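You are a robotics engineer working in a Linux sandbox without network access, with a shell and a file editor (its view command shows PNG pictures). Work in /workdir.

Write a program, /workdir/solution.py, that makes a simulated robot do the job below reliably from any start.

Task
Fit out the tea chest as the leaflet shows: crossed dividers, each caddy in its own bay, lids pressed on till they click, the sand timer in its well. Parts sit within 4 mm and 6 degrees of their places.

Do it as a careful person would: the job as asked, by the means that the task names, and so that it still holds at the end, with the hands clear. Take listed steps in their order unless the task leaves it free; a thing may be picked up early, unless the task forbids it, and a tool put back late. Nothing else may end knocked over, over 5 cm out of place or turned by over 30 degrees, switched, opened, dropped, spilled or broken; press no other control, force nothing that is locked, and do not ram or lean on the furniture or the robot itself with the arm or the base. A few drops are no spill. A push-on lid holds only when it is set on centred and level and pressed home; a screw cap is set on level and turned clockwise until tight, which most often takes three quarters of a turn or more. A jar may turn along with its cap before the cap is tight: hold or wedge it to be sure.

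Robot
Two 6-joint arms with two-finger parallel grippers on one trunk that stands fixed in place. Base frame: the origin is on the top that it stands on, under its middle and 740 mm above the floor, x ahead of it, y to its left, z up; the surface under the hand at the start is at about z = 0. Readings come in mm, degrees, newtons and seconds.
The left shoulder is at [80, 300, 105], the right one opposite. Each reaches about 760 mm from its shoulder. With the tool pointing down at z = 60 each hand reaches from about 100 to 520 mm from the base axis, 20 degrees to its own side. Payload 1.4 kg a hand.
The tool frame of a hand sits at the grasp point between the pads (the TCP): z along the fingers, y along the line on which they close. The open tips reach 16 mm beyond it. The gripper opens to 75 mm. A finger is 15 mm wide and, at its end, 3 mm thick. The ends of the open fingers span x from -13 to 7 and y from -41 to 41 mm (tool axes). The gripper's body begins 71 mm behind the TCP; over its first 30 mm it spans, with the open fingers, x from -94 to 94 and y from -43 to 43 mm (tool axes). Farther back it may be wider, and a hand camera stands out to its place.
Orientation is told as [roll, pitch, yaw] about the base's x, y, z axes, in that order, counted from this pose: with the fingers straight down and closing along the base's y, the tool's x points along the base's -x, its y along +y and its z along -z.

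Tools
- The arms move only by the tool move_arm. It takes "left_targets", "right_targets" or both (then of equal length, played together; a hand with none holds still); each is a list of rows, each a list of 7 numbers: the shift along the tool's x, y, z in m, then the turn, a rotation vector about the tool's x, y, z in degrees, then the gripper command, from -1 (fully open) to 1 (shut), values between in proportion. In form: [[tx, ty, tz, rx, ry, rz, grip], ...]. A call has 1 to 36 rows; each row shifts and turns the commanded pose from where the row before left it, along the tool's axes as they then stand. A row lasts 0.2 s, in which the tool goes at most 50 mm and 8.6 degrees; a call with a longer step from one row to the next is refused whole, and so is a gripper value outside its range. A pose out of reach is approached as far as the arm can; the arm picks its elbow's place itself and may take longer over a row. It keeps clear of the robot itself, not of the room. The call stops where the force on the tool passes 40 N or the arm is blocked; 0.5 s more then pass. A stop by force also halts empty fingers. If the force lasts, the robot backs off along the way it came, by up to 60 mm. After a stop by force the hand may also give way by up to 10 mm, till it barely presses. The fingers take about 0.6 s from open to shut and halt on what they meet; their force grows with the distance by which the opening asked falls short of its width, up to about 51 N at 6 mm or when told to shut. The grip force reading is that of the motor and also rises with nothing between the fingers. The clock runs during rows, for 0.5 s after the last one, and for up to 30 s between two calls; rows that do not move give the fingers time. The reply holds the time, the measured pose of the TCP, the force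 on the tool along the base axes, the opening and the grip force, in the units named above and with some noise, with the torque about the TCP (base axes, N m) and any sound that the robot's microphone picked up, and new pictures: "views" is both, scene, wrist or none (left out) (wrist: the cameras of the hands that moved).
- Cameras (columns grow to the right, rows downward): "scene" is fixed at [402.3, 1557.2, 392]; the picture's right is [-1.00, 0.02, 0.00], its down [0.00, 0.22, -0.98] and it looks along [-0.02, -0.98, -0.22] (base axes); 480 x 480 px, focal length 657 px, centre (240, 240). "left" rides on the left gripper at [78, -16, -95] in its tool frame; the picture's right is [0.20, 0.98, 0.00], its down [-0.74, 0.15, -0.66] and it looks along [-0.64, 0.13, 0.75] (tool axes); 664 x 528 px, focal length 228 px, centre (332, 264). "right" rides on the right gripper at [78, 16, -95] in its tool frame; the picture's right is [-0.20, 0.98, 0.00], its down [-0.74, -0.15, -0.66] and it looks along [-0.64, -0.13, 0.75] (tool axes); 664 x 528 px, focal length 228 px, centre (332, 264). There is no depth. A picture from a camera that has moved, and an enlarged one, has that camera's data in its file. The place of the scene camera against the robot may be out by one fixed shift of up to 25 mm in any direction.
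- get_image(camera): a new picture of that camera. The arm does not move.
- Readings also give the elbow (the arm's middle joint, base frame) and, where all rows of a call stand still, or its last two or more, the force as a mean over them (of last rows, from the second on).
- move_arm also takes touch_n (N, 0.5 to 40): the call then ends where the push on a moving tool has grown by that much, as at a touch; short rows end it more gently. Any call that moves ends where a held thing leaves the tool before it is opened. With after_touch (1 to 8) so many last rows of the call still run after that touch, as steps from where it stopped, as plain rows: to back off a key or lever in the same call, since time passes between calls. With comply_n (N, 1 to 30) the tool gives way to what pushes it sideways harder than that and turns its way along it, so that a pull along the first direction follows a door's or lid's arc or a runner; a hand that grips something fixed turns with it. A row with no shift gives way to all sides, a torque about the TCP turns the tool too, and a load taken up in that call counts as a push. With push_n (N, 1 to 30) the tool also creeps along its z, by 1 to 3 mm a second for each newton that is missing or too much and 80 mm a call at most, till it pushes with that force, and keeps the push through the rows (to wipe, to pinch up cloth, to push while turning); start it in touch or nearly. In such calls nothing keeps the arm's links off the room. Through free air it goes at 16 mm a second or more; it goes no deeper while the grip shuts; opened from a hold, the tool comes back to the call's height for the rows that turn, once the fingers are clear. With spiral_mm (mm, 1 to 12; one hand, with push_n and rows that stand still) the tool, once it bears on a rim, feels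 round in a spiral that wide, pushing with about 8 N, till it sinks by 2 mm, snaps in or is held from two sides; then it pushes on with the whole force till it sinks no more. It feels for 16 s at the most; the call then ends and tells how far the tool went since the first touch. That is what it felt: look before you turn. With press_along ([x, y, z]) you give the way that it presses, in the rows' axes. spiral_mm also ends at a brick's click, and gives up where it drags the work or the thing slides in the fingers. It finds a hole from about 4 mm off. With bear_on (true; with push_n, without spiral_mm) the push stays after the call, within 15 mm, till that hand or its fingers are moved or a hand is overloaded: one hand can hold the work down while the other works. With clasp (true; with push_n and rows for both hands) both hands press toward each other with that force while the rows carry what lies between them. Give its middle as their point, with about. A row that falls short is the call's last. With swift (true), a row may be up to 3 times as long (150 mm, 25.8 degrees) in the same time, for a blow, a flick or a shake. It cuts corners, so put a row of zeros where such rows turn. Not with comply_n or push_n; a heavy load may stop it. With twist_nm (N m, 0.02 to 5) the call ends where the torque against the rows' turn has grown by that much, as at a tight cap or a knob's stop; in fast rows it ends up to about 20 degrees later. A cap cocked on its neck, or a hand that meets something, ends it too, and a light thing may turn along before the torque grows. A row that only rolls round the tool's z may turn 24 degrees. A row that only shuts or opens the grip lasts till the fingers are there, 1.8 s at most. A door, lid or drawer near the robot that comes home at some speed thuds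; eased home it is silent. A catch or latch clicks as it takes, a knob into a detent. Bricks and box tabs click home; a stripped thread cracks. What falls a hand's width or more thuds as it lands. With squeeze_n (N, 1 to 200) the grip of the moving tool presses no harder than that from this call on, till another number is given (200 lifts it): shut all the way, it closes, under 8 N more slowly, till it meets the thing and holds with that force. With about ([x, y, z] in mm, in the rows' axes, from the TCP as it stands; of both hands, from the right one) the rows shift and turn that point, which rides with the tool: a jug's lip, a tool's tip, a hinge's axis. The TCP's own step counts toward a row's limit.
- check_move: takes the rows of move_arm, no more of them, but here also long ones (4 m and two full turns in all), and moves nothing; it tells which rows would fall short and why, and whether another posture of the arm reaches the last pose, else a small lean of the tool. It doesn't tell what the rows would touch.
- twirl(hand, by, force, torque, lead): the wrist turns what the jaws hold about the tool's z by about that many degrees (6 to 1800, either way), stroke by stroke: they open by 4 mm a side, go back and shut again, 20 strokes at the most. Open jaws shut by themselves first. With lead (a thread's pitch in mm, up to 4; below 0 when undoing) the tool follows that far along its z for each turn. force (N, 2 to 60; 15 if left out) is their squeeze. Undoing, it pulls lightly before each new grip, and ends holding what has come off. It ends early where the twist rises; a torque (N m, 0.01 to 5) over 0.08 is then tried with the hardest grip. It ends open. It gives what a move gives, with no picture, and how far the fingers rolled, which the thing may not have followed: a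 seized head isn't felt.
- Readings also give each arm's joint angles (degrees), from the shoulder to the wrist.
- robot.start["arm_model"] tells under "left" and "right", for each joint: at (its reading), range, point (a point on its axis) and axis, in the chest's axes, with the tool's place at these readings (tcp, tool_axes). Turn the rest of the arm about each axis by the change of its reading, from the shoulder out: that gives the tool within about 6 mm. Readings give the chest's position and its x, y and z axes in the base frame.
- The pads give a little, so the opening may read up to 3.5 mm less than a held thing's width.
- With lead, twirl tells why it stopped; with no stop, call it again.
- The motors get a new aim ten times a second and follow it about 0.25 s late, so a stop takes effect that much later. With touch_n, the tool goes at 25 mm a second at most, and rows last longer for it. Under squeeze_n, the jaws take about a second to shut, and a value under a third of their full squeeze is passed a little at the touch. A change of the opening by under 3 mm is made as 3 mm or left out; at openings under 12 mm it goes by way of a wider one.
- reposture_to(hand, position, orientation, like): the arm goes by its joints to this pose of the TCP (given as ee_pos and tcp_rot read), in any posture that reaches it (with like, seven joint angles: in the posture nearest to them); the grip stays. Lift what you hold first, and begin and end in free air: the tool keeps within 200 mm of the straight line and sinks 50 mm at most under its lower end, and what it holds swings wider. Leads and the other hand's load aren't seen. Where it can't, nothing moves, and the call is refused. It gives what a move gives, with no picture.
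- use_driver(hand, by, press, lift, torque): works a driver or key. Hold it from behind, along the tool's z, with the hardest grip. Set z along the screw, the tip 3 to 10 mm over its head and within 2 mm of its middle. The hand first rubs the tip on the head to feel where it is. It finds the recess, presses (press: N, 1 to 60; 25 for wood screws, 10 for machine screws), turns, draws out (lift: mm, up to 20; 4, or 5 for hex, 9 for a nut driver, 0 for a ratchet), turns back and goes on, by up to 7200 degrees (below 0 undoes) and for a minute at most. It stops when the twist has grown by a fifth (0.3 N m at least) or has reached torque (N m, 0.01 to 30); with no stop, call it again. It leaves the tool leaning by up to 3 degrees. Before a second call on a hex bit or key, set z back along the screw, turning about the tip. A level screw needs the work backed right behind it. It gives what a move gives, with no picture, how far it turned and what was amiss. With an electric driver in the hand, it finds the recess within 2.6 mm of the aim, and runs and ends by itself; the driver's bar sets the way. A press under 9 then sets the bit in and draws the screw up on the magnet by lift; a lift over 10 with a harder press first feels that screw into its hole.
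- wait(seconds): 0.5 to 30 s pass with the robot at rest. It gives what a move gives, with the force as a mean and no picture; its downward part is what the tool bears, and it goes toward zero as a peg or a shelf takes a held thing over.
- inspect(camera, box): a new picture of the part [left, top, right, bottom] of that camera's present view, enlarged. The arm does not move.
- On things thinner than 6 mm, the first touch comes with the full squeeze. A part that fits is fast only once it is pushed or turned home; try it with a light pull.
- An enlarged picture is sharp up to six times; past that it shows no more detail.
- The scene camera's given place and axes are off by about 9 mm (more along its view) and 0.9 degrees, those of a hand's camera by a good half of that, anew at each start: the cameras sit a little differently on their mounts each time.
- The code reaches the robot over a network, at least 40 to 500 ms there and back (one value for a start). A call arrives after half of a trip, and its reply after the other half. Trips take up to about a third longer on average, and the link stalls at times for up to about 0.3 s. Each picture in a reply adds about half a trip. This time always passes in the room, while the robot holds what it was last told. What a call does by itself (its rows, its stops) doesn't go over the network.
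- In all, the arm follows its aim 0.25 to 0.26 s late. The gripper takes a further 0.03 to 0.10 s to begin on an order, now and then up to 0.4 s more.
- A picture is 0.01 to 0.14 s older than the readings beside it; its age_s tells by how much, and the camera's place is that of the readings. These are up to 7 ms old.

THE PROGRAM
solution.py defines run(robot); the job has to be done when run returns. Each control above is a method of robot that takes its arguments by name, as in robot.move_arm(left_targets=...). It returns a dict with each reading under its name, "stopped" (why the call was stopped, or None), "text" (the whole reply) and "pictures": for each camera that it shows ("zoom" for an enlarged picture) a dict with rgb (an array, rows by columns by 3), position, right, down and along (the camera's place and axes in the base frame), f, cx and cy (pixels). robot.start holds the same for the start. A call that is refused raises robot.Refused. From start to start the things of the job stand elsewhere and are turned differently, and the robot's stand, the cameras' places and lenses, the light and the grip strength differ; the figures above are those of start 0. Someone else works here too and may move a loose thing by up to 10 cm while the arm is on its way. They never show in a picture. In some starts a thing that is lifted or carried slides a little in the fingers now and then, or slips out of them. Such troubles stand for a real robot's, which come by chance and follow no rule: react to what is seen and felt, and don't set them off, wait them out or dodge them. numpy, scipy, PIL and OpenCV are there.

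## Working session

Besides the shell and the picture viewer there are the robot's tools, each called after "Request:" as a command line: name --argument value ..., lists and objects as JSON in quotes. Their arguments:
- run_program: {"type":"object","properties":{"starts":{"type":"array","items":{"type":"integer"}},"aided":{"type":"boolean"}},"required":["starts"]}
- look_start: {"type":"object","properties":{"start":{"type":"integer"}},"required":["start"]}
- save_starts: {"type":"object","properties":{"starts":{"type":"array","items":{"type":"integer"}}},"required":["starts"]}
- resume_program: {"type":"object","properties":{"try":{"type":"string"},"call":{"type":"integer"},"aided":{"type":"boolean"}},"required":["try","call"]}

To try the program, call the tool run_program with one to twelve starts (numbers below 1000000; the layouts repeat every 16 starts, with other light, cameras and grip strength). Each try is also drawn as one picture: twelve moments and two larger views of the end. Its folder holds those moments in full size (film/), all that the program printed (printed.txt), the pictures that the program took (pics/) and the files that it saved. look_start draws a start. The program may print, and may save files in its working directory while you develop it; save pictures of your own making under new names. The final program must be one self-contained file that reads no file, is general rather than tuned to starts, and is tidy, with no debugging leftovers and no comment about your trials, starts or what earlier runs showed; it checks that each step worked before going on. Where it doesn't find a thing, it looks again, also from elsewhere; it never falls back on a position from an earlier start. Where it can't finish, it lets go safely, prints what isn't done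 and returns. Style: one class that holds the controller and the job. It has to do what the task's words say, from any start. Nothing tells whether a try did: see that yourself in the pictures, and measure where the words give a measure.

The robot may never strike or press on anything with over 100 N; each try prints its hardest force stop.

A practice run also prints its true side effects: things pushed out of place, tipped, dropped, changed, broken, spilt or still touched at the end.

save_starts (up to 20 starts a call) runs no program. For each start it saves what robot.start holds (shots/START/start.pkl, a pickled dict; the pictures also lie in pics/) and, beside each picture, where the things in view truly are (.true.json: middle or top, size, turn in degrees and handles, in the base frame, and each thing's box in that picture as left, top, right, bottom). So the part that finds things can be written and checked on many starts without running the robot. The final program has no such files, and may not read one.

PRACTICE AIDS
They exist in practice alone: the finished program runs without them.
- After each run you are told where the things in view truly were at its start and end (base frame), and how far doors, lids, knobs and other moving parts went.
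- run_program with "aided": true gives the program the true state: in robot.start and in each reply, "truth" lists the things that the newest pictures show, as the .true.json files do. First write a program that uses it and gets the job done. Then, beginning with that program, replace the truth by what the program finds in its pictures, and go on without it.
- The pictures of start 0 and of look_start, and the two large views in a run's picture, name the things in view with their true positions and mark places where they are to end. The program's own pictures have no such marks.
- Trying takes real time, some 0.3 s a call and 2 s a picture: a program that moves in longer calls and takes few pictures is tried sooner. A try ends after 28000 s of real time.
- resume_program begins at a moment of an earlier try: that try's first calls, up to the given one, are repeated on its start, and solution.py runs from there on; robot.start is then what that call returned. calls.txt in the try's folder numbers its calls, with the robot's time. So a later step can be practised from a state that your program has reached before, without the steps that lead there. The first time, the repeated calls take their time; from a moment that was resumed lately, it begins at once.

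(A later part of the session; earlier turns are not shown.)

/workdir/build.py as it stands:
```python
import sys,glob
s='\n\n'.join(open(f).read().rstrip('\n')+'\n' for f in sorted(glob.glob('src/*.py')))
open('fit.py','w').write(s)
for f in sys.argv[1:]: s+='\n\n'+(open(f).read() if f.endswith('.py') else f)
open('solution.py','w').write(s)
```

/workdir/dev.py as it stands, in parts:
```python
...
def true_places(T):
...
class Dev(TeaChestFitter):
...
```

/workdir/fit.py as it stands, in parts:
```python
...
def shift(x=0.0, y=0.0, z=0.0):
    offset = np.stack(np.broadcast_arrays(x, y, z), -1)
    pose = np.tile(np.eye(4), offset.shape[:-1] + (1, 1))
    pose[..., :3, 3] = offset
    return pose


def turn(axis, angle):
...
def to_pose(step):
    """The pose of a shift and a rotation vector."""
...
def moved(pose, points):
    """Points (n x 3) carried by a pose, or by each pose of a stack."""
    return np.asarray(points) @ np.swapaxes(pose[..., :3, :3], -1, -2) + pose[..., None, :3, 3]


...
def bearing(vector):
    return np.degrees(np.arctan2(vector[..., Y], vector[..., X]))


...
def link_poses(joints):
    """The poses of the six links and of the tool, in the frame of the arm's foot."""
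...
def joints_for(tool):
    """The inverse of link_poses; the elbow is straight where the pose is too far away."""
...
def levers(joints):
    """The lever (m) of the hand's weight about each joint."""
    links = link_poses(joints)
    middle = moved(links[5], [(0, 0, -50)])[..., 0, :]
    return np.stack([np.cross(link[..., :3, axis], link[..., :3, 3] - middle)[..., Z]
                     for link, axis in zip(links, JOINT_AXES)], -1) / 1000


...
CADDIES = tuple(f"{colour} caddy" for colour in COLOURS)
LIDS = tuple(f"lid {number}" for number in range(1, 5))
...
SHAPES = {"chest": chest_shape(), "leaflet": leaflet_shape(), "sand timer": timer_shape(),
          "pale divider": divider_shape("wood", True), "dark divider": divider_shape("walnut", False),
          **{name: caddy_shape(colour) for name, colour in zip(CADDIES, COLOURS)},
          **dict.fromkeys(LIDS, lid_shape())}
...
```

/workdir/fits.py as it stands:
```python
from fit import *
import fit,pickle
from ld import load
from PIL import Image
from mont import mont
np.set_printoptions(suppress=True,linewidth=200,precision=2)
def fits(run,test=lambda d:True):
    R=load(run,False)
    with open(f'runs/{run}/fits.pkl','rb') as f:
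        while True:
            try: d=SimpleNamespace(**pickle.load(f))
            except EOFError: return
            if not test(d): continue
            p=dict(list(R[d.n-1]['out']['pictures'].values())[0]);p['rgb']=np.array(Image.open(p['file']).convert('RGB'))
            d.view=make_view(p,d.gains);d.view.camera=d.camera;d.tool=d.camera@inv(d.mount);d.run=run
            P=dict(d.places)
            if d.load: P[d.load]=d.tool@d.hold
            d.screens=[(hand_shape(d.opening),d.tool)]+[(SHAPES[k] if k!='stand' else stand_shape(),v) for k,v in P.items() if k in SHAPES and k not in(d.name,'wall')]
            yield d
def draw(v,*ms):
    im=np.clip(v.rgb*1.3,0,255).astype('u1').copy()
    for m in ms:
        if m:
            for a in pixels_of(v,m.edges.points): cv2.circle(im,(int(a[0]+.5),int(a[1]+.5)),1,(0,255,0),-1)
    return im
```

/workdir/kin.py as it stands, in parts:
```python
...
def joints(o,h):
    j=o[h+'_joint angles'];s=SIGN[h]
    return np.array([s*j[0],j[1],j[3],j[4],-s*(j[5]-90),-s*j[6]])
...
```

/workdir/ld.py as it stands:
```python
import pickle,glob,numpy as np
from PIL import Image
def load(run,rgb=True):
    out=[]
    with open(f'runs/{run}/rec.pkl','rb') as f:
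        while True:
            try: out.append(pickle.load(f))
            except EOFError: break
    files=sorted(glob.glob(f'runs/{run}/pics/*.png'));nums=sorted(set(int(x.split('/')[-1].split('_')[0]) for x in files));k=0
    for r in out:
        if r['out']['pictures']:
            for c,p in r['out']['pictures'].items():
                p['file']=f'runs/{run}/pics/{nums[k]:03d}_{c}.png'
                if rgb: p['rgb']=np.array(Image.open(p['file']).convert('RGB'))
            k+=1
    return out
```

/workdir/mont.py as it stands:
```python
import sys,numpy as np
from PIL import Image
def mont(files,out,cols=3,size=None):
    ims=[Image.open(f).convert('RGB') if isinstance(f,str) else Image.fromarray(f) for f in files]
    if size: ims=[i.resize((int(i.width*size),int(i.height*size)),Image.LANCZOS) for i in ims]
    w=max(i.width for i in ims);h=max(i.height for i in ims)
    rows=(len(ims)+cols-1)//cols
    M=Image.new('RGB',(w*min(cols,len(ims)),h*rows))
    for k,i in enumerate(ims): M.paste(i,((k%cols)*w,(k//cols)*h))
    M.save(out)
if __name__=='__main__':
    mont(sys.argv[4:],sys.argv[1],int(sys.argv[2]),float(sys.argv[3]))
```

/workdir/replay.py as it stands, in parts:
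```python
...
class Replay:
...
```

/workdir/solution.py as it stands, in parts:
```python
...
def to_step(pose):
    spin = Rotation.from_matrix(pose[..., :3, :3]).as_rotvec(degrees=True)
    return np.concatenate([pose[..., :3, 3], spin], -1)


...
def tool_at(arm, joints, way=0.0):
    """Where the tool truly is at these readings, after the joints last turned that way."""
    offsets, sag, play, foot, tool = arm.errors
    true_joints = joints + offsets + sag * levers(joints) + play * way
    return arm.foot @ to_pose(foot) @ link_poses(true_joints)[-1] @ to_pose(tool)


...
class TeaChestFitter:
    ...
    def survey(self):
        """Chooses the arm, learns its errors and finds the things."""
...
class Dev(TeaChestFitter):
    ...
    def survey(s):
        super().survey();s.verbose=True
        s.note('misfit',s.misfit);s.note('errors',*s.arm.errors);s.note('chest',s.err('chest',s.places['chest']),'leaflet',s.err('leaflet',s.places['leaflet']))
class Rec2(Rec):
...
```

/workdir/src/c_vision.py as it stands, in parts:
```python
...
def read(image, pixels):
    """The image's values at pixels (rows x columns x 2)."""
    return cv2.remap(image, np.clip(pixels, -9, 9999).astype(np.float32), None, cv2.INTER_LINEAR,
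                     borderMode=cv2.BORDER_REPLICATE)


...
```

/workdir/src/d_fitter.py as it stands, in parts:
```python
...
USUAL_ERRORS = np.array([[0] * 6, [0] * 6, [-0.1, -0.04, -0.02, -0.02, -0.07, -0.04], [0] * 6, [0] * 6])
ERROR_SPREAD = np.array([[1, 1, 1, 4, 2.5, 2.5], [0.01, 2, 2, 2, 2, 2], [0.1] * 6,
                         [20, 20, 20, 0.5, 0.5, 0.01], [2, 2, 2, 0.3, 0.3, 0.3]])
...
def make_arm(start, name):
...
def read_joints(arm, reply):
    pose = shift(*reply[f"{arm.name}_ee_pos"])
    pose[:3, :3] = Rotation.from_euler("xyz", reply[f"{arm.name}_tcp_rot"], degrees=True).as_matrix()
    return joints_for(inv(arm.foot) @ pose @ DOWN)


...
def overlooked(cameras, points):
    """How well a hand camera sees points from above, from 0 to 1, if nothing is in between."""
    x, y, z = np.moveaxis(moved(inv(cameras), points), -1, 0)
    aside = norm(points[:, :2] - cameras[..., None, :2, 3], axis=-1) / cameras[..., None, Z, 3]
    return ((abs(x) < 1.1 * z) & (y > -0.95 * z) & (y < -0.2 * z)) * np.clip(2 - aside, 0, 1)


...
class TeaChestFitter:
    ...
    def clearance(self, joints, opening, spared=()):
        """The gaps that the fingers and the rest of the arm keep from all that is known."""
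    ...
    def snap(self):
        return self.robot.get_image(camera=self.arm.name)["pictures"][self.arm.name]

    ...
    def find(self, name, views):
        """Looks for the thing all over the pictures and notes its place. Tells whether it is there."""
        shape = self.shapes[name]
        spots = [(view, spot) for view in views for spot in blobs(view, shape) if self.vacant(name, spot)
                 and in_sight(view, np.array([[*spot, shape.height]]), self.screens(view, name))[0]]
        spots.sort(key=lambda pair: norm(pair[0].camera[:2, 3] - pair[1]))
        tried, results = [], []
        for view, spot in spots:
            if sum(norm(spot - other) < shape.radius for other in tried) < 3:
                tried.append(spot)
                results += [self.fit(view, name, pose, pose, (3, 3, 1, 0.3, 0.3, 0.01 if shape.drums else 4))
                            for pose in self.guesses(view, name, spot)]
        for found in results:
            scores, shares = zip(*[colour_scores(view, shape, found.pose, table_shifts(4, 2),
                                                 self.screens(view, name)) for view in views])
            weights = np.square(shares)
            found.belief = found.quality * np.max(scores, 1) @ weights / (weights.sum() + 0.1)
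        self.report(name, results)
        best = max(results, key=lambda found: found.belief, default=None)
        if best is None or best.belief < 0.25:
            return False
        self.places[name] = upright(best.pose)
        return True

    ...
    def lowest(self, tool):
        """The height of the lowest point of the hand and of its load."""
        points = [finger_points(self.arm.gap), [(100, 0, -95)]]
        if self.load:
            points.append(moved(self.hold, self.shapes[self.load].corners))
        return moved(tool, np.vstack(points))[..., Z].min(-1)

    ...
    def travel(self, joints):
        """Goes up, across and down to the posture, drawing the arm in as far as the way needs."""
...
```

View /workdir/v/a.png

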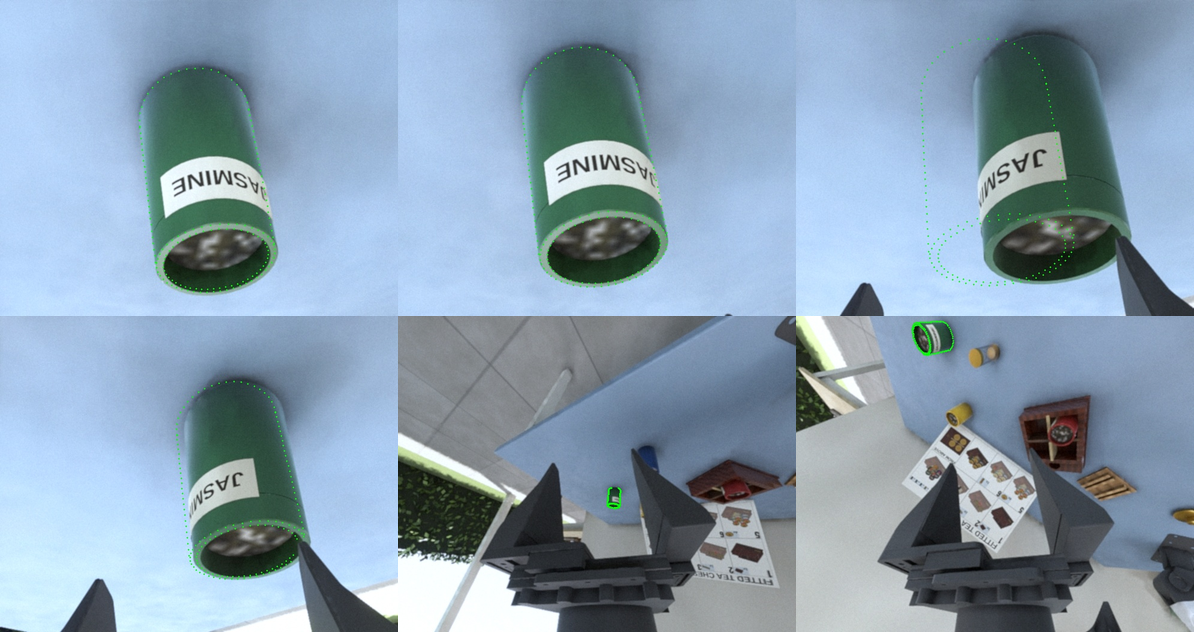

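```bash
cd /workdir && grep -E "misfit|errors|chest \[" runs/015_start12/log.txt | cut -c1-330; python - <<'E'
from fits import *
R=load('015_start12',False)
arm=make_arm(R[0]['out'],'right')
for n in (120,124):
    o=R[n]['out'];print(n,read_joints(arm,o),o['right_joint angles'],o['right_ee_pos'],o['stopped'],o['right_wrist_force'],o['right_ft_torque'])
for r in R[:44]:
    if r['name']=='move_arm' and 'right_targets' in r['args']: print(r['n'],read_joints(arm,r['out']))
print(R[0]['out']['arm_model']['right'])
E
for r in 015_start15 015_start8; do grep -B6 -A3 TROUBLE runs/$r/log.txt | cut -c1-150; done
```

```text
[43 19s] misfit [1.22 1.53 2.47 1.76 4.73 4.82 1.6  2.16 2.46 1.51 3.3  2.11 1.57 2.86]
[43 19s] errors [ 0.03  0.38 -1.27  7.01 -1.53 -1.83] [-0.   -0.67  2.89  0.34  2.66 -0.  ] [-0.09 -0.17 -0.03  0.06 -0.07 -0.13] [26.36  2.14 -5.05 -0.51 -0.1   0.  ] [ 0.46  0.45 -0.58  0.06 -0.22  0.02]
[43 19s] chest [ 1.1 -0.3  0.  -0. ] leaflet [ 33.4 -10.3   0.   -0.6]
120 [-19.5   28.2   69.69  41.09  13.18  16.42] [-19.5, 28.3, 0.0, 69.5, 41.2, 76.8, -16.5] [559.3, -449.5, 155.5] None [-2.9, 0.1, -0.5] [0.01, 0.05, -0.05]
124 [ -9.55  54.23  28.97  74.78 -22.96 -54.56] [-9.5, 54.2, 0.0, 29.0, 74.8, 113.0, 54.6] [584.4, -420.6, 114.7] None [-1.4, -0.4, -0.2] [0.01, 0.02, 0.03]
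2 [ -0.33 -29.7   99.83  85.57   0.65   0.12]
10 [  0.18 -29.85  99.89  85.05   0.21   0.02]
12 [ 24.6  -29.6   99.77  84.93  -0.31  -0.45]
14 [ 50.2  -30.1   99.91  84.19  -0.52  -0.45]
16 [  0.45 -29.82 100.18  85.05   0.25   0.77]
17 [-24.48 -29.67  99.73  84.64  -0.17  -0.56]
19 [ 74.36 -29.9  100.23  84.17  -0.17  -0.15]
21 [ 99.75 -29.74  99.99  83.85   0.03  -0.14]
23 [ 41.21 -15.65 102.51  50.7  -23.27 -94.29]
25 [ 30.53  22.47  69.25  81.34 -21.72 -94.5 ]
27 [ -1.01  14.11  68.32  80.28  21.7  -79.13]
29 [  4.92 -27.7  104.77  80.25   4.76 -50.31]
31 [  3.76 -34.4  129.75  37.99  22.48  -0.94]
33 [ 56.43 -20.04 118.54  42.76 -20.99  79.13]
35 [13.55 -6.93 90.21 66.06 23.18 91.27]
37 [43.38 24.21 61.17 76.04  0.9  92.04]
39 [  6.79  -8.79  62.2   74.52  -6.05 -45.97]
41 [58.51 -9.05 74.22 70.6   1.41 53.68]
43 [ 65.59  20.69  74.49  64.26  -4.14 -21.41]
{'at': [0.2, 24.85, 0.0, 72.8, 81.67, 89.56, 0.69], 'range': [[-148.0, 173.0], [-88.0, 118.0], [0.0, 0.0], [2.0, 175.0], [-88.0, 88.0], [2.0, 178.0], [-118.0, 118.0]], 'point': [[60.0, -300.0, -40.9], [80.0, -299.9, 0.0], [80.0, -299.9, 0.0], [190.9, -299.5, 239.6], [441.8, -298.6, 266.4], [482.1, -298.5, 192.9], [443.0, -298.4, 157.1]], 'axis': [[0.0, 0.0, 1.0], [-0.0035, 1.0, 0.0], [0.0, 0.0, 0.0], [-0.0035, 1.0, 0.0], [-0.0035, 1.0, 0.0], [-0.9999, -0.0035, -0.0118], [0.0118, 0.0077, -0.9999]], 'slides': [False, False, False, False, False, False, False], 'tcp': [400.6, -297.0, 25.6], 'tool_axes': [[-0.9999, 0.0085, -0.0117], [0.0085, 0.9999, 0.0078], [0.0118, 0.0077, -0.9999]]}
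[324 27s] pressed 12 True
[328 28s]  fit yellow caddy q0.79 c0.20 sh0.13 [-1.5  0.7 -0.  -0.1 -0.1  0. ]
[328 28s]  fit lid 4 q0.95 c0.63 sh0.73 [-0.3 -1.1 -0.1 -0.1  0.   0. ]
[328 28s] sits lid 4 [-0.46 -0.31  0.4   0.    0.   -0.29]
[330 28s]  fit sand timer q0.16 c0.00 sh1.00 [-2.3  1.1 -0.   0.   0.  -0. ]
[331 28s]  fit sand timer q0.21 c0.00 sh1.00 [ 8.2 -3.8  4.3  0.  -0.  -0. ]
[331 28s] TROUBLE Missing('the sand timer is not where it was')
[333 28s]  fit sand timer q0.97 c0.16 sh1.00 [ 0.9 -3.4 -0.9 -0.  -0.1  0. ]
[333 28s] find sand timer 1 | b0.24 q0.97 c0.16 [  0.6   0.7  -0.9 122. ]
[335 28s]  fit sand timer q0.97 c0.16 sh1.00 [ 0.9 -3.4 -0.9 -0.  -0.1  0. ]
[195 21s]  fit yellow caddy q0.84 c0.70 sh0.66 [-1.3  0.8 -0.5 -0.  -0.  -0. ]
[195 21s] sits yellow caddy [ 1.08 -0.36 -0.46  0.    0.   -0.12]
[197 21s]  fit lid 1 q0.90 c0.94 sh1.00 [ 1.  -0.9 -1.2 -0.   0.1  0. ]
[197 21s] plan lid 1 True 0.02 0.05 15 0
[199 21s]  fit lid 1 q0.08 c0.00 sh1.00 [ 0.2 -0.2 -0.  -0.   0.   0. ]
[200 21s]  fit lid 1 q0.14 c0.00 sh1.00 [ 5.5  6.1  3.7 -0.  -0.  -0. ]
[200 21s] TROUBLE Missing('the lid 1 is not where it was')
[202 22s]  fit lid 1 q0.88 c0.47 sh1.00 [ 0.9 -1.5 -0.4  0.1  0.   0. ]
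[202 22s] find lid 1 1 | b0.37 q0.88 c0.47 [ -9.3   2.6  -0.4 -50. ]
[204 22s]  fit lid 1 q0.90 c0.96 sh1.00 [12.  -2.1  0.2  0.1 -0.   0. ]
```

```bash
cd /workdir && cat > kin2.py <<'E'
from fits import *
import sys
exec(open('dev.py').read().split('class Dev')[0].split('np.set_printoptions')[1].split('\n',1)[1])
def data(run):
    R=load(run,False);out=[];T=[];TT=[]
    for r in R:
        T=list(r['out'].get('truth',[]));TT.append(T)
    with open(f'runs/{run}/fits.pkl','rb') as f:
        while True:
            try: d=SimpleNamespace(**pickle.load(f))
            except EOFError: break
            if d.quality<0.8 or d.name==d.load: continue
            k=d.n-1
            tp=true_places(TT[k])
            while R[k]['name']!='move_arm': k-=1
            arm=make_arm(R[0]['out'],d.arm);q=read_joints(arm,R[k]['out'])
            key='lid' if d.name in LIDS else 'caddy' if d.name in CADDIES else d.name
            if key not in tp: continue
            P=min(tp[key],key=lambda T:norm(T[:3,3]-d.out[:3,3]));h=SHAPES[d.name].height
            out.append(dict(n=d.n,name=d.name,q=q,load=d.load,true=moved(P,[(0,0,h)])[0],cam=moved(inv(d.camera)@d.out,[(0,0,h)])[0],est=moved(d.out,[(0,0,h)])[0],mount=d.mount,foot=arm.foot))
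    return out
if __name__=='__main__':
  for run in sys.argv[1:]:
    D=data(run);print(run)
    for d in D:
        if norm(d['est']-d['true'])>6: print(d['n'],d['name'],d['load'],d['q'].round(),(d['est']-d['true']).round(1),norm(d['cam']).round())
E
python kin2.py 015_start12 015_start8 015_start15 015_start2 | awk '!s[$0]++' | head -70
```

```text
015_start12
99 red caddy None [  8.  37.  58.  76. -12. -77.] [12.6 -0.3  0.5] 153.0
101 red caddy None [  7.  40.  55.  76. -12. -77.] [13.7  0.5  2.3] 145.0
103 red caddy None [  7.  40.  60.  71. -13. -77.] [13.6  1.5  2.4] 125.0
123 green caddy None [-19.  28.  70.  41.  13.  16.] [ 6.4 -1.5  5.3] 176.0
124 green caddy None [-19.  28.  70.  41.  13.  16.] [ 6.2 -1.5  5.4] 176.0
140 green caddy None [-69.   3.  80.  80.  15.  96.] [24.4 -2.4 -0.5] 577.0
015_start8
202 lid 1 None [-26. -32.  80.  83.  22. -67.] [-9.3  2.6 -0.4] 590.0
015_start15
173 yellow caddy None [  4.  49.  32.  75. -32. -58.] [ 5.6 -6.   1.9] 181.0
174 yellow caddy None [  4.  49.  32.  75. -32. -58.] [ 5.7 -5.8  2.2] 181.0
015_start2
```

```bash
cd /workdir && cat > kin3.py <<'E'
from kin2 import *
def model(q,p,foot,extra):
    E=USUAL_ERRORS+ERROR_SPREAD*p[:30].reshape(5,6)
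    qq=q+E[0]+E[1]*levers(q);x=p[30:]
    if 'sin' in extra: qq=qq+1.0*(x[:6]*np.sin(np.radians(q))+x[6:12]*np.cos(np.radians(q)))
    if 'gain' in extra: qq=qq+0.02*x[:6]*(q-q.mean(0))
    T=foot@to_pose(E[3])@link_poses(qq)[-1]@to_pose(E[4])
    if 'mount' in extra: T=T@to_pose(x[12:18]*[3,3,3,1,1,1])
    return T
for run in sys.argv[1:]:
    D=[d for d in data(run) if norm(d['cam'])<300];q=np.array([d['q'] for d in D]);c=np.array([d['cam'] for d in D]);t=np.array([d['true'] for d in D])
    for extra in ((),('gain',),('sin',),('mount',)):
        def f(p):
            T=model(q,p,D[0]['foot'],extra)@D[0]['mount']
            return np.r_[(moved(T,c[:,None])[:,0]-t).ravel(),p]
        r=least_squares(f,np.zeros(48),loss='soft_l1');e=r.fun[:-48].reshape(-1,3)
        print(run,extra,len(D),'rms',e.std(0),'max',norm(e,axis=1).max().round(1),'prior',norm(r.x).round(1))
        if not extra: print(*(USUAL_ERRORS+ERROR_SPREAD*r.x[:30].reshape(5,6))[[0,1,3,4]])
E
python kin3.py 015_start12 015_start8 015_start15
```

```text
015_start12 () 26 rms [2.75 0.83 0.6 ] max 7.8 prior 4.1
[ 0.3  -0.34 -0.54  8.2  -1.77 -2.39] [-0.    0.58 -0.75 -0.2   0.3   0.  ] [ 26.75   3.7  -14.64   0.15  -0.3    0.  ] [-1.71 -2.56 -3.7  -0.08 -0.42  0.05]
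015_start12 ('gain',) 26 rms [1.36 0.79 0.98] max 3.0 prior 4.3
015_start12 ('sin',) 26 rms [1.07 0.61 0.88] max 2.5 prior 6.6
015_start12 ('mount',) 26 rms [2.33 0.87 0.65] max 6.6 prior 4.2
015_start8 () 94 rms [0.82 1.01 0.76] max 4.3 prior 3.7
[-0.03 -0.18  0.21  1.77 -0.15 -1.68] [ 0.    0.73 -0.69  3.25 -0.43  0.  ] [ 7.42 -0.29 -6.39  0.08 -0.38 -0.  ] [-0.43 -0.19 -5.82 -0.08 -0.29  0.02]
015_start8 ('gain',) 94 rms [0.8  1.04 0.73] max 4.4 prior 4.1
015_start8 ('sin',) 94 rms [0.75 1.   0.74] max 4.4 prior 4.0
015_start8 ('mount',) 94 rms [0.82 1.02 0.76] max 4.4 prior 2.7
015_start15 () 105 rms [1.07 1.03 0.88] max 6.3 prior 4.7
[-0.14  0.06 -0.06  3.95  0.92  0.34] [ 0.    1.31 -1.56  0.66  0.26 -0.  ] [ 13.65  -1.54 -10.57  -0.21  -0.7   -0.  ] [-0.46  0.34 -7.53 -0.02 -0.52 -0.01]
015_start15 ('gain',) 105 rms [1.08 0.96 0.87] max 5.8 prior 4.1
015_start15 ('sin',) 105 rms [0.99 0.9  0.89] max 5.0 prior 4.8
015_start15 ('mount',) 105 rms [1.07 1.02 0.87] max 6.1 prior 3.3
```

```bash
cd /workdir && cat > kin3.py <<'E'
from kin2 import *
def model(q,p,foot,extra):
    E=USUAL_ERRORS+ERROR_SPREAD*p[:30].reshape(5,6);x=p[30:]
    if 'pre' in extra:
        q=joints_for(to_pose(E[3])@link_poses(q)[-1]);E[3]=0
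    qq=q+E[0]+E[1]*levers(q)
    if 'big' in extra: qq=qq+5*x[:6]
    T=link_poses(qq)[-1]
    if 'tcp' in extra:
        T[:,:3,3]=link_poses(q+x[:6]*.5)[-1][:,:3,3]
    if 'rad' in extra: T=turn(Z,q[:,0])@shift(*20*x[:3])@turn(Z,-q[:,0])@T
    if 'len' in extra:
        L=link_poses(q)
        for i in range(6): T[:,:3,3]+=L[i][:,:3,:3]@(10*x[3*i:3*i+3])
    T=foot@to_pose(E[3])@T@to_pose(E[4])
    return T
for run in sys.argv[1:]:
    D=[d for d in data(run) if norm(d['cam'])<300];q=np.array([d['q'] for d in D]);c=np.array([d['cam'] for d in D]);t=np.array([d['true'] for d in D])
    for extra in ((),('pre',),('big',),('tcp',),('rad',),('len',)):
        def f(p):
            T=model(q,p,D[0]['foot'],extra)@D[0]['mount']
            return np.r_[(moved(T,c[:,None])[:,0]-t).ravel(),p]
        r=least_squares(f,np.zeros(48),loss='soft_l1');e=r.fun[:-48].reshape(-1,3)
        print(run,extra,len(D),'rms',e.std(0),'max',norm(e,axis=1).max().round(1),'prior',norm(r.x).round(1),r.x[18:21]*20,r.x[30:36] if extra else '')
E
python kin3.py 015_start12 015_start8 015_start15
```

```text
015_start12 () 26 rms [2.75 0.83 0.6 ] max 7.8 prior 4.1 [ 26.75   3.7  -14.64] 
015_start12 ('pre',) 26 rms [2.25 0.99 0.58] max 6.3 prior 5.7 [ 28.17   5.57 -18.37] [0. 0. 0. 0. 0. 0.]
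015_start12 ('big',) 26 rms [2.66 0.87 0.59] max 7.5 prior 3.6 [ 26.72   3.73 -16.19] [ 0.06 -0.12 -0.19  1.11 -0.29 -0.41]
015_start12 ('tcp',) 26 rms [2.5  0.76 0.65] max 7.5 prior 17.1 [ 27.18   3.83 -13.91] [-0.1  -0.3  -1.07 16.49 -1.54  0.09]
015_start12 ('rad',) 26 rms [2.65 0.78 0.63] max 7.7 prior 4.0 [27.2   3.78 -7.19] [-0.2   0.06 -0.36  0.    0.    0.  ]
015_start12 ('len',) 26 rms [0.88 0.64 0.72] max 2.1 prior 3.4 [ 27.17   4.26 -13.66] [-0.24  0.02 -0.29  0.39  0.02 -0.68]
015_start8 () 94 rms [0.82 1.01 0.76] max 4.3 prior 3.7 [ 7.42 -0.29 -6.39] 
015_start8 ('pre',) 94 rms [0.8  1.02 0.77] max 4.4 prior 3.7 [ 7.58 -0.35 -5.66] [0. 0. 0. 0. 0. 0.]
015_start8 ('big',) 94 rms [0.82 1.01 0.76] max 4.3 prior 3.7 [ 7.43 -0.3  -6.35] [-0.   -0.04  0.05  0.21 -0.02 -0.28]
015_start8 ('tcp',) 94 rms [0.77 1.03 0.77] max 4.6 prior 5.8 [ 7.63 -0.06 -6.78] [ 0.03  0.5  -0.15  4.07 -0.56 -0.07]
015_start8 ('rad',) 94 rms [0.8  1.03 0.72] max 4.4 prior 3.1 [ 7.5  -0.31 -3.32] [-0.17 -0.02 -0.17  0.    0.    0.  ]
015_start8 ('len',) 94 rms [0.77 1.05 0.72] max 4.7 prior 1.6 [ 7.62 -0.1  -7.54] [-0.21 -0.01 -0.18 -0.06 -0.01 -0.06]
015_start15 () 105 rms [1.07 1.03 0.88] max 6.3 prior 4.7 [ 13.65  -1.54 -10.57] 
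015_start15 ('pre',) 105 rms [0.89 1.13 0.89] max 5.8 prior 4.1 [13.97 -0.89 -5.41] [0. 0. 0. 0. 0. 0.]
015_start15 ('big',) 105 rms [1.06 1.03 0.88] max 6.3 prior 4.7 [ 13.66  -1.54 -10.63] [-0.03  0.01 -0.02  0.49  0.15  0.06]
015_start15 ('tcp',) 105 rms [1.03 1.   0.96] max 6.2 prior 9.6 [13.53 -1.34 -8.68] [-0.07  1.73 -1.22  8.29  1.14 -0.03]
015_start15 ('rad',) 105 rms [1.07 1.05 0.86] max 6.5 prior 4.1 [13.59 -1.44 -4.89] [-0.08 -0.06 -0.25  0.    0.    0.  ]
015_start15 ('len',) 105 rms [1.06 0.94 0.84] max 5.0 prior 2.5 [13.77 -1.79 -9.44] [-0.2  -0.03 -0.22  0.1  -0.03  0.01]
```

```bash
cd /workdir && cat > kin4.py <<'E'
from kin2 import *
import solution,replay,os
run=sys.argv[1]
D=data(run)
class S(solution.Dev):
    def calibrate(s,sights): super().calibrate(sights);s.sights=sights
r=replay.Replay(run);os.chdir('rp');d=S(solution.Rec2(r))
try: d.survey()
except SystemExit: pass
arm=d.arm;C=true_places(d.robot.truths)['chest'][0]
for v,f in d.sights:
    T=C@f.anchor@inv(f.seen)@inv(arm.mount);Rd=arm.foot@link_poses(v.joints)[-1];M=tool_at(arm,v.joints)
    mid=[(0,0,52)];e=moved(C,mid)[0]-moved(M@arm.mount@f.seen@inv(f.anchor),mid)[0]
    print(v.joints.round(),'tcp err',(M[:3,3]+e-Rd[:3,3]).round(1),'res',e.round(1),to_step(T@inv(M))[3:].round(1))
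for x in D:
    Rd=arm.foot@link_poses(x['q'])[-1];M=tool_at(arm,x['q']);e=x['true']-x['est']
    print(x['n'],x['name'][:5],x['q'].round(),'tcp err',(M[:3,3]+e-Rd[:3,3]).round(1),'res',e.round(1))
E
python kin4.py 015_start12
```

```text
[  0. -30. 100.  85.   0.   0.] tcp err [-2.8  1.1 -8.7] res [-0.5  0.4 -0.2] [ 0.3  0.  -0. ]
[ 25. -30. 100.  85.  -0.  -0.] tcp err [  0.4 -10.8  -8.4] res [-1.   0.   0.5] [ 0.2  0.1 -0.1]
[ 50. -30. 100.  84.  -1.  -0.] tcp err [  8.  -19.6  -9.5] res [-1.9  0.4  0.6] [0.1 0.2 0.2]
[-24. -30. 100.  85.  -0.  -1.] tcp err [-3.  14.3 -9.1] res [-2.3  1.6 -0.9] [0.1 0.2 0.1]
[ 74. -30. 100.  84.  -0.  -0.] tcp err [ 15.5 -26.8  -9.3] res [-5.4 -2.1  0.8] [-0.3  0.2 -0.2]
[100. -30. 100.  84.   0.  -0.] tcp err [ 27.9 -27.7  -8.7] res [-5.5 -3.5  1.8] [-0.6 -0.3 -0.2]
[ 41. -16. 103.  51. -23. -94.] tcp err [ 11.8 -12.2 -21.5] res [-1.   1.1  0.9] [0.2 0.  0.4]
[ 31.  22.  69.  81. -22. -94.] tcp err [  4.1 -13.4  -4.5] res [-1.6  0.5  1.3] [-0.2  0.2  0.3]
[ -1.  14.  68.  80.  22. -79.] tcp err [  2.9   0.4 -12.8] res [-1.1 -0.2 -2.1] [ 0.1  0.6 -0.1]
[  5. -28. 105.  80.   5. -50.] tcp err [  0.8  -2.3 -10.8] res [ 0.  -0.4 -0.6] [ 0.1 -0.1 -0.1]
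[  4. -34. 130.  38.  22.  -1.] tcp err [  3.7  -1.1 -21.4] res [ 0.1  0.3 -1.2] [-0.1  0.1 -0.3]
[ 56. -20. 119.  43. -21.  79.] tcp err [ 14.9 -19.5 -17.7] res [-0.8 -0.5  0.1] [-0.1 -0.2 -0.2]
[14. -7. 90. 66. 23. 91.] tcp err [ -0.   -7.4 -18.1] res [-1.4  0.6  0.6] [-0.1  0.4  0. ]
[43. 24. 61. 76.  1. 92.] tcp err [  6.6 -20.   -9.9] res [-1.7  0.5  1.9] [-0.4 -0.5 -0.1]
45 stand [ 66.  21.  74.  64.  -4. -21.] tcp err [ 17.3 -27.2  -9.8] res [ 0.5 -3.3  0.3]
49 pale  [ 66.  21.  90.  49.  -4. -22.] tcp err [ 17.5 -27.2 -10.6] res [ 0.3 -3.1 -0.6]
51 pale  [ 65.  23.  92.  44.  -4. -22.] tcp err [ 17.4 -27.5 -10.9] res [ 0.2 -3.4 -0.7]
57 chest [29.  8. 99. 59. 14. 58.] tcp err [  2.  -14.9  -6.8] res [-0.5  1.1  0.3]
60 chest [ 29.   8. 101.  56.  14.  58.] tcp err [  1.8 -14.2  -7.1] res [-0.7  1.8  0.5]
68 chest [ 28.   8. 104.  53.  14.  59.] tcp err [  2.  -14.5  -6.9] res [-0.3  1.1  0.9]
68 pale  [ 28.   8. 104.  53.  14.  59.] tcp err [  2.2 -13.1  -9. ] res [-0.1  2.5 -1.3]
70 stand [ 58.  16.  81.  62.  -2. -15.] tcp err [ 13.  -24.6  -9.5] res [-0.6 -2.   0.4]
72 stand [ 57.  24.  84.  58.  -1. -15.] tcp err [ 11.9 -24.1  -4.9] res [-1.4 -1.4  1.4]
74 dark  [ 57.  24.  86.  56.  -0. -15.] tcp err [ 13.3 -24.4  -6.4] res [ 0.  -1.8 -0.2]
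76 dark  [ 57.  25.  89.  51.  -0. -15.] tcp err [ 12.7 -25.1  -6.5] res [-0.7 -2.4  0.1]
82 chest [ 23.  15.  91.  62.  -1. -24.] tcp err [  1.9 -11.5  -4. ] res [-0.2 -0.7  0.2]
85 chest [ 23.  14.  93.  59.  -1. -24.] tcp err [  2.2 -11.8  -4.5] res [ 0.  -0.8  0.1]
93 chest [ 24.  15.  96.  56.  -1. -24.] tcp err [  2.5 -11.8  -4.1] res [ 0.2 -0.7  0.5]
93 dark  [ 24.  15.  96.  56.  -1. -24.] tcp err [  2.1 -11.2  -6.3] res [-0.2 -0.1 -1.7]
95 red c [ 8.  7. 97. 34. -2. -5.] tcp err [ -1.2  -2.7 -18. ] res [-2.4  0.5 -0.2]
96 red c [ 8.  7. 97. 34. -2. -5.] tcp err [ -1.1  -2.7 -18. ] res [-2.3  0.5 -0.1]
99 red c [  8.  37.  58.  76. -12. -77.] tcp err [-12.   -4.5  -5.1] res [-12.6   0.3  -0.5]
101 red c [  7.  40.  55.  76. -12. -77.] tcp err [-13.3  -5.   -7.2] res [-13.7  -0.5  -2.3]
103 red c [  7.  40.  60.  71. -13. -77.] tcp err [-13.   -5.9  -6.9] res [-13.6  -1.5  -2.4]
109 chest [ 24.  -4. 103.  61.   2.   4.] tcp err [  1.6 -11.6  -7.6] res [ 0.3 -0.1 -0.3]
112 chest [ 24.  -5. 105.  58.   2.   4.] tcp err [  1.2 -12.1  -8.5] res [-0.1 -0.5 -0.3]
120 chest [ 24.  -6. 109.  55.   2.   4.] tcp err [  1.9 -12.   -7.8] res [ 0.5 -0.2  0.1]
120 red c [ 24.  -6. 109.  55.   2.   4.] tcp err [  1.  -11.5  -7.6] res [-0.3  0.2  0.3]
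123 green [-19.  28.  70.  41.  13.  16.] tcp err [ -5.7  10.2 -21. ] res [-6.4  1.5 -5.3]
124 green [-19.  28.  70.  41.  13.  16.] tcp err [ -5.5  10.2 -21.1] res [-6.2  1.5 -5.4]
140 green [-69.   3.  80.  80.  15.  96.] tcp err [-13.9  31.   -7.4] res [-24.4   2.4   0.5]
```

```bash
cd /workdir && cat > x1.py <<'E'
def run(robot):
    d=Dev(Rec2(robot));d.survey();d.verbose=False;arm=d.arm
    mid=moved(d.places['chest'],[(0,0,0)])[0];b=bearing(mid-arm.foot[:3,3])
    J=d.random.uniform((b-60,-30,22,20,-25,-100),(b+60,70,130,84,25,100),(40000,6))
    J=J[(d.lowest(tool_at(arm,J))>130)&(d.lowest(tool_at(arm,J))<260)];J=J[np.minimum(*d.clearance(J,75))>45]
    pts=np.array([p[:3,3] for n,p in d.places.items() if n not in('wall','leaflet','robot')])
    J=J[(overlooked(tool_at(arm,J)@arm.mount,pts)>0.3).sum(1)>=3]
    ch=[arm.joints]
    for _ in range(40):
        ch.append(J[norm((J[:,None]-ch)/(40,12,15,25,50,150),axis=2).min(1).argmax()])
    for q in sorted(ch[1:],key=lambda q:q[0]):
        d.travel(q);d.robot.tag='x';d.snap();d.robot.tag=None
    pickle.dump((arm.name,arm.errors,arm.mount,arm.gains),open('arm.pkl','wb'))
E
python build.py dev.py x1.py
```

```text
(no output)
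```

Request:
run_program --starts '[12,15]' --aided true

```text
start 12: the program crashed; ended at 201 s after 76 calls; force stops 0; side effects: none; picture: runs/016_start12/film.png
truly, at the start (base frame, mm): tea chest middle [365.0, -134.0, 26.0], turned 87.0 degrees; pale divider middle [236.0, 44.0, 30.0], turned 41.0 degrees; dark divider middle [270.0, 6.0, 30.0], turned 41.0 degrees; tea caddy middle [514.0, -248.0, 37.0], turned -13.0 degrees; tea caddy middle [586.0, -436.0, 37.0], turned -115.0 degrees; tea caddy middle [342.0, -433.0, 37.0], turned 99.0 degrees; tea caddy middle [629.0, -267.0, 37.0], turned 57.0 degrees; sand timer middle [468.0, -360.0, 39.0], turned -147.0 degrees; caddy lid middle [285.0, 145.0, 14.0], turned 140.0 degrees; caddy lid middle [86.0, 102.0, 14.0], turned -69.0 degrees; caddy lid middle [-14.0, 141.0, 14.0], turned -2.0 degrees; caddy lid middle [32.0, -149.0, 14.0], turned 36.0 degrees; divider stand middle [253.0, 25.0, 10.0], turned -49.0 degrees; leaflet middle [638.0, -36.0, 133.0], turned -47.0 degrees
truly, at the end (base frame, mm): tea chest middle [365.0, -134.0, 26.0], turned 87.0 degrees; pale divider middle [236.0, 44.0, 30.0], turned 41.0 degrees; dark divider middle [270.0, 6.0, 30.0], turned 41.0 degrees; tea caddy middle [514.0, -248.0, 37.0], turned -13.0 degrees; tea caddy middle [586.0, -436.0, 37.0], turned -115.0 degrees; tea caddy middle [342.0, -433.0, 37.0], turned 99.0 degrees; tea caddy middle [629.0, -267.0, 37.0], turned 57.0 degrees; sand timer middle [468.0, -360.0, 39.0], turned -147.0 degrees; caddy lid middle [285.0, 145.0, 14.0], turned 140.0 degrees; caddy lid middle [86.0, 102.0, 14.0], turned -69.0 degrees; caddy lid middle [-14.0, 141.0, 14.0], turned -2.0 degrees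; caddy lid middle [32.0, -149.0, 14.0], turned 36.0 degrees; divider stand middle [253.0, 25.0, 10.0], turned -49.0 degrees
Traceback (most recent call last):
  File "solution.py", line 1408, in run
    d=Dev(Rec2(robot));d.survey();d.verbose=False;arm=d.arm
                       ~~~~~~~~^^
  File "solution.py", line 1393, in survey
    super().survey();s.verbose=True
    ~~~~~~~~~~~~~~^^
  File "solution.py", line 1017, in survey
    self.hunt((*CADDIES, "stand", "sand timer", *LIDS), arm.views)
    ~~~~~~~~~^^^^^^^^^^^^^^^^^^^^^^^^^^^^^^^^^^^^^^^^^^^^^^^^^^^^^
  File "solution.py", line 972, in hunt
    raise Setback("not found: " + ", ".join(name for name in names if name not in self.places))
<run_path>.Setback: not found: red caddy, yellow caddy

start 15: the program crashed; ended at 60 s after 38 calls; force stops 0; side effects: none; picture: runs/016_start15/film.png
truly, at the start (base frame, mm): tea chest middle [373.0, -133.0, 26.0], turned -45.0 degrees; pale divider middle [166.0, -13.0, 30.0], turned 74.0 degrees; dark divider middle [216.0, -27.0, 30.0], turned 74.0 degrees; tea caddy middle [533.0, -222.0, 37.0], turned -176.0 degrees; tea caddy middle [330.0, -275.0, 37.0], turned 5.0 degrees; tea caddy middle [435.0, -304.0, 37.0], turned -117.0 degrees; tea caddy middle [597.0, -350.0, 37.0], turned 97.0 degrees; sand timer middle [722.0, -389.0, 39.0], turned -122.0 degrees; caddy lid middle [186.0, -203.0, 14.0], turned 31.0 degrees; caddy lid middle [245.0, 107.0, 14.0], turned -83.0 degrees; caddy lid middle [337.0, 61.0, 14.0], turned -168.0 degrees; caddy lid middle [11.0, 123.0, 14.0], turned 51.0 degrees; leaflet middle [558.0, 88.0, 133.0], turned -41.0 degrees; divider stand middle [191.0, -20.0, 10.0], turned -16.0 degrees
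truly, at the end (base frame, mm): tea chest middle [373.0, -133.0, 26.0], turned -45.0 degrees; pale divider middle [166.0, -13.0, 30.0], turned 74.0 degrees; dark divider middle [216.0, -27.0, 30.0], turned 74.0 degrees; tea caddy middle [533.0, -222.0, 37.0], turned -176.0 degrees; tea caddy middle [330.0, -275.0, 37.0], turned 5.0 degrees; tea caddy middle [435.0, -304.0, 37.0], turned -117.0 degrees; tea caddy middle [597.0, -350.0, 37.0], turned 97.0 degrees; sand timer middle [722.0, -389.0, 39.0], turned -122.0 degrees; caddy lid middle [186.0, -203.0, 14.0], turned 31.0 degrees; caddy lid middle [245.0, 107.0, 14.0], turned -83.0 degrees; caddy lid middle [337.0, 61.0, 14.0], turned -168.0 degrees; caddy lid middle [11.0, 123.0, 14.0], turned 51.0 degrees; leaflet middle [558.0, 88.0, 133.0], turned -41.0 degrees; divider stand middle [191.0, -20.0, 10.0], turned -16.0 degrees
Traceback (most recent call last):
  File "solution.py", line 1416, in run
    ch.append(J[norm((J[:,None]-ch)/(40,12,15,25,50,150),axis=2).min(1).argmax()])
                ~~~~~~~~~~~~~~~~~~~~~~~~~~~~~~~~~~~~~~~~~~~~~~~~~~~~~~~~~~~~~~^^
ValueError: attempt to get argmax of an empty sequence
```

```bash
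cd /workdir && head -16 runs/016_start12/log.txt | cut -c1-200; cat runs/016_start15/log.txt | cut -c1-250;  head -12 runs/015_start12/log.txt | cut -c1-200
```

```text
[23 7s] leaflet 0.51
[39 10s] find red caddy 3 | b0.20 q0.66 c0.22 [ 4.7 -3.2 -2.4 13. ]
[39 11s] find green caddy 5 | b0.23 q0.76 c0.25 [  4.4  -6.1  -0.4 115. ] | b0.10 q0.46 c0.31 [ 25.2 -17.5  -0.5 115. ]
[39 11s] find blue caddy 3 | b0.48 q0.72 c0.63 [  3.6  -3.6  -2.  -99. ]
[39 11s] find yellow caddy 5 | b0.24 q0.77 c0.44 [  4.6  -7.7  -1.  -57. ] | b0.12 q0.57 c0.38 [ 30.7  -7.5  -0.3 -57. ]
[39 16s] find stand 22 | b0.49 q0.87 c0.78 [3.3 0.7 0.3 0.1] | b0.18 q0.80 c0.25 [   2.5    0.    -0.  -179.9]
[39 17s] find sand timer 17 | b0.44 q0.98 c0.36 [  3.1  -2.7   1.1 147. ] | b0.14 q0.41 c0.37 [-416.3  187.6    0.1  147. ]
[39 18s] find lid 1 14 | b0.62 q0.78 c0.88 [  6.2   3.5  -1.5 -36. ] | b0.06 q0.54 c0.27 [ 360.6 -421.7    0.2 -140. ]
[39 18s] find lid 2 12 | b0.50 q0.89 c0.53 [   4.     3.1   -0.5 -140. ] | b0.06 q0.54 c0.27 [ 360.6 -421.7    0.2 -140. ]
[39 19s] find lid 3 9 | b0.39 q0.88 c0.47 [ 7.6  3.6 -0.7 69. ] | b0.06 q0.54 c0.27 [ 360.6 -421.7    0.2 -140. ]
[39 19s] find lid 4 6 | b0.18 q0.76 c0.15 [ 6.3 -2.   0.3  2. ] | b0.06 q0.54 c0.27 [ 360.6 -421.7    0.2 -140. ]
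[41 20s] find red caddy 3 | b0.20 q0.66 c0.22 [ 4.7 -3.2 -2.4 13. ]
[41 20s] find green caddy 6 | b0.25 q0.76 c0.25 [  4.4  -6.1  -0.4 115. ] | b0.10 q0.46 c0.31 [ 25.2 -17.5  -0.5 115. ]
[41 20s] find yellow caddy 3 | b0.24 q0.77 c0.44 [  4.6  -7.7  -1.  -57. ] | b0.12 q0.57 c0.38 [ 30.7  -7.5  -0.3 -57. ]
[41 21s] find lid 4 6 | b0.22 q0.76 c0.15 [ 6.3 -2.   0.3  2. ] | b0.06 q0.54 c0.27 [ 360.6 -421.7    0.2 -140. ]
[43 21s] find red caddy 3 | b0.19 q0.66 c0.22 [ 4.7 -3.2 -2.4 13. ]
[23 8s] leaflet 0.63
[39 11s] find red caddy 3 | b0.28 q0.83 c0.36 [  0.4   1.1  -0.3 176. ]
[39 11s] find green caddy 3 | b0.45 q0.92 c1.00 [-0.4  0.1 -0.1 -5. ]
[39 12s] find blue caddy 5 | b0.44 q0.85 c0.65 [  1.1  -4.1  -3.3 117. ] | b0.04 q0.43 c0.18 [-76.3  39.   -0.6 -97. ]
[39 12s] find yellow caddy 6 | b0.34 q0.86 c0.77 [  2.2  -0.7  -0.3 -97. ] | b0.13 q0.42 c0.49 [-147.2   73.1    0.2   -5. ]
[39 15s] find stand 16 | b0.61 q0.92 c0.85 [-3.1  0.5 -0.6  0.5] | b0.31 q0.87 c0.41 [  -3.     0.4   -0.4 -179.5]
[39 16s] find sand timer 21 | b0.29 q0.67 c0.38 [-130.1   36.9    0.8  122. ] | b0.29 q0.67 c0.38 [-130.1   36.9    0.8  122. ]
[39 16s] find lid 1 12 | b0.84 q1.00 c0.90 [ -1.9   0.2  -0.3 -31. ]
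[39 17s] find lid 2 9 | b0.54 q0.94 c0.76 [ -1.    2.5  -0.6 168. ]
[39 17s] find lid 3 6 | b0.48 q0.91 c0.73 [-2.8  4.8 -1.6 83. ]
[39 17s] find lid 4 3 | b0.34 q0.76 c0.62 [ -3.9   2.9   0.2 -51. ]
[39 17s] misfit [1.59 1.3  1.   1.62 1.44 1.81 1.44 1.79 1.08 1.2  1.5  3.01 1.97 1.77]
[39 17s] errors [-0.04  0.17 -0.85  3.64  0.96  0.29] [ 0.    1.53  1.01  1.13  0.49 -0.  ] [-0.08 -0.11 -0.02 -0.01 -0.1  -0.08] [11.8  -2.53 -5.4  -0.03 -0.68 -0.  ] [-0.61  0.4  -2.66  0.06 -0.04 -0.01]
[39 17s] chest [-0.7  0.9  0.   0.2] leaflet [19.2 -0.9  0.   8.3]
[23 7s] leaflet 0.52
[39 10s] find red caddy 3 | b0.28 q0.86 c0.28 [ 6.9 -1.2 -1.8 13. ]
[39 10s] find green caddy 6 | b0.23 q0.77 c0.26 [  3.8  -3.9  -0.6 115. ] | b0.09 q0.49 c0.26 [ 38.1 -16.3  -0.2 115. ]
[39 10s] find blue caddy 3 | b0.51 q0.76 c0.81 [  3.1  -3.9  -2.2 -99. ]
[39 11s] find yellow caddy 5 | b0.30 q0.74 c0.22 [  7.6  -5.5  -3.  -57. ] | b0.11 q0.36 c0.22 [-304.3  291.9   -0.2  -99. ]
[39 15s] find stand 13 | b0.46 q0.88 c0.57 [1.2 2.9 0.4 0.1] | b0.17 q0.80 c0.22 [   0.9   -0.4    0.1 -179.8]
[39 16s] find sand timer 17 | b0.45 q1.00 c0.33 [  2.1  -2.7   0.1 147. ] | b0.18 q0.68 c0.49 [144.7  97.6   1.6 147. ]
[39 16s] find lid 1 14 | b0.62 q0.81 c0.88 [  3.9   3.1  -1.8 -36. ] | b0.01 q0.31 c0.09 [ 560.6 -244.1    0.3  -36. ]
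[39 17s] find lid 2 12 | b0.47 q0.92 c0.62 [   3.     4.2   -1.2 -140. ] | b0.01 q0.31 c0.09 [ 560.6 -244.1    0.3  -36. ]
[39 17s] find lid 3 9 | b0.41 q0.89 c0.50 [ 5.3  2.2 -0.7 69. ] | b0.01 q0.31 c0.09 [ 560.6 -244.1    0.3  -36. ]
[39 18s] find lid 4 6 | b0.19 q0.78 c0.14 [ 5.  -1.3  0.1  2. ] | b0.01 q0.31 c0.09 [ 560.6 -244.1    0.3  -36. ]
[41 18s] find green caddy 6 | b0.26 q0.82 c0.26 [  6.   -5.9  -2.3 115. ] | b0.08 q0.49 c0.26 [ 38.1 -16.3  -0.2 115. ]
```

```bash
cd /workdir && sed -i 's/>45\]/>37]/; s/d=Dev(Rec2(robot));d.survey()/d=Dev(Rec2(robot));d.survey()/' x1.py && sed -i 's/best.belief < 0.25/best.belief < 0.15/' src/d_fitter.py && python build.py dev.py x1.py
```

```text
(no output)
```

Request:
run_program --starts '[12]' --aided true

```text
start 12: the program ran to its end; ended at 255 s after 118 calls; force stops 0; side effects: none; picture: runs/017_start12/film.png
truly, at the start (base frame, mm): tea chest middle [365.0, -134.0, 26.0], turned 87.0 degrees; pale divider middle [236.0, 44.0, 30.0], turned 41.0 degrees; dark divider middle [270.0, 6.0, 30.0], turned 41.0 degrees; tea caddy middle [514.0, -248.0, 37.0], turned -13.0 degrees; tea caddy middle [586.0, -436.0, 37.0], turned -115.0 degrees; tea caddy middle [342.0, -433.0, 37.0], turned 99.0 degrees; tea caddy middle [629.0, -267.0, 37.0], turned 57.0 degrees; sand timer middle [468.0, -360.0, 39.0], turned -147.0 degrees; caddy lid middle [285.0, 145.0, 14.0], turned 140.0 degrees; caddy lid middle [86.0, 102.0, 14.0], turned -69.0 degrees; caddy lid middle [-14.0, 141.0, 14.0], turned -2.0 degrees; caddy lid middle [32.0, -149.0, 14.0], turned 36.0 degrees; divider stand middle [253.0, 25.0, 10.0], turned -49.0 degrees; leaflet middle [638.0, -36.0, 133.0], turned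 -47.0 degrees
truly, at the end (base frame, mm): tea chest middle [365.0, -134.0, 26.0], turned 87.0 degrees; pale divider middle [236.0, 44.0, 30.0], turned 41.0 degrees; dark divider middle [270.0, 6.0, 30.0], turned 41.0 degrees; tea caddy middle [514.0, -248.0, 37.0], turned -13.0 degrees; tea caddy middle [586.0, -436.0, 37.0], turned -115.0 degrees; tea caddy middle [342.0, -433.0, 37.0], turned 99.0 degrees; tea caddy middle [629.0, -267.0, 37.0], turned 57.0 degrees; sand timer middle [468.0, -360.0, 39.0], turned -147.0 degrees; caddy lid middle [285.0, 145.0, 14.0], turned 140.0 degrees; caddy lid middle [86.0, 102.0, 14.0], turned -69.0 degrees; caddy lid middle [-14.0, 141.0, 14.0], turned -2.0 degrees; caddy lid middle [32.0, -149.0, 14.0], turned 36.0 degrees; divider stand middle [253.0, 25.0, 10.0], turned -49.0 degrees
```

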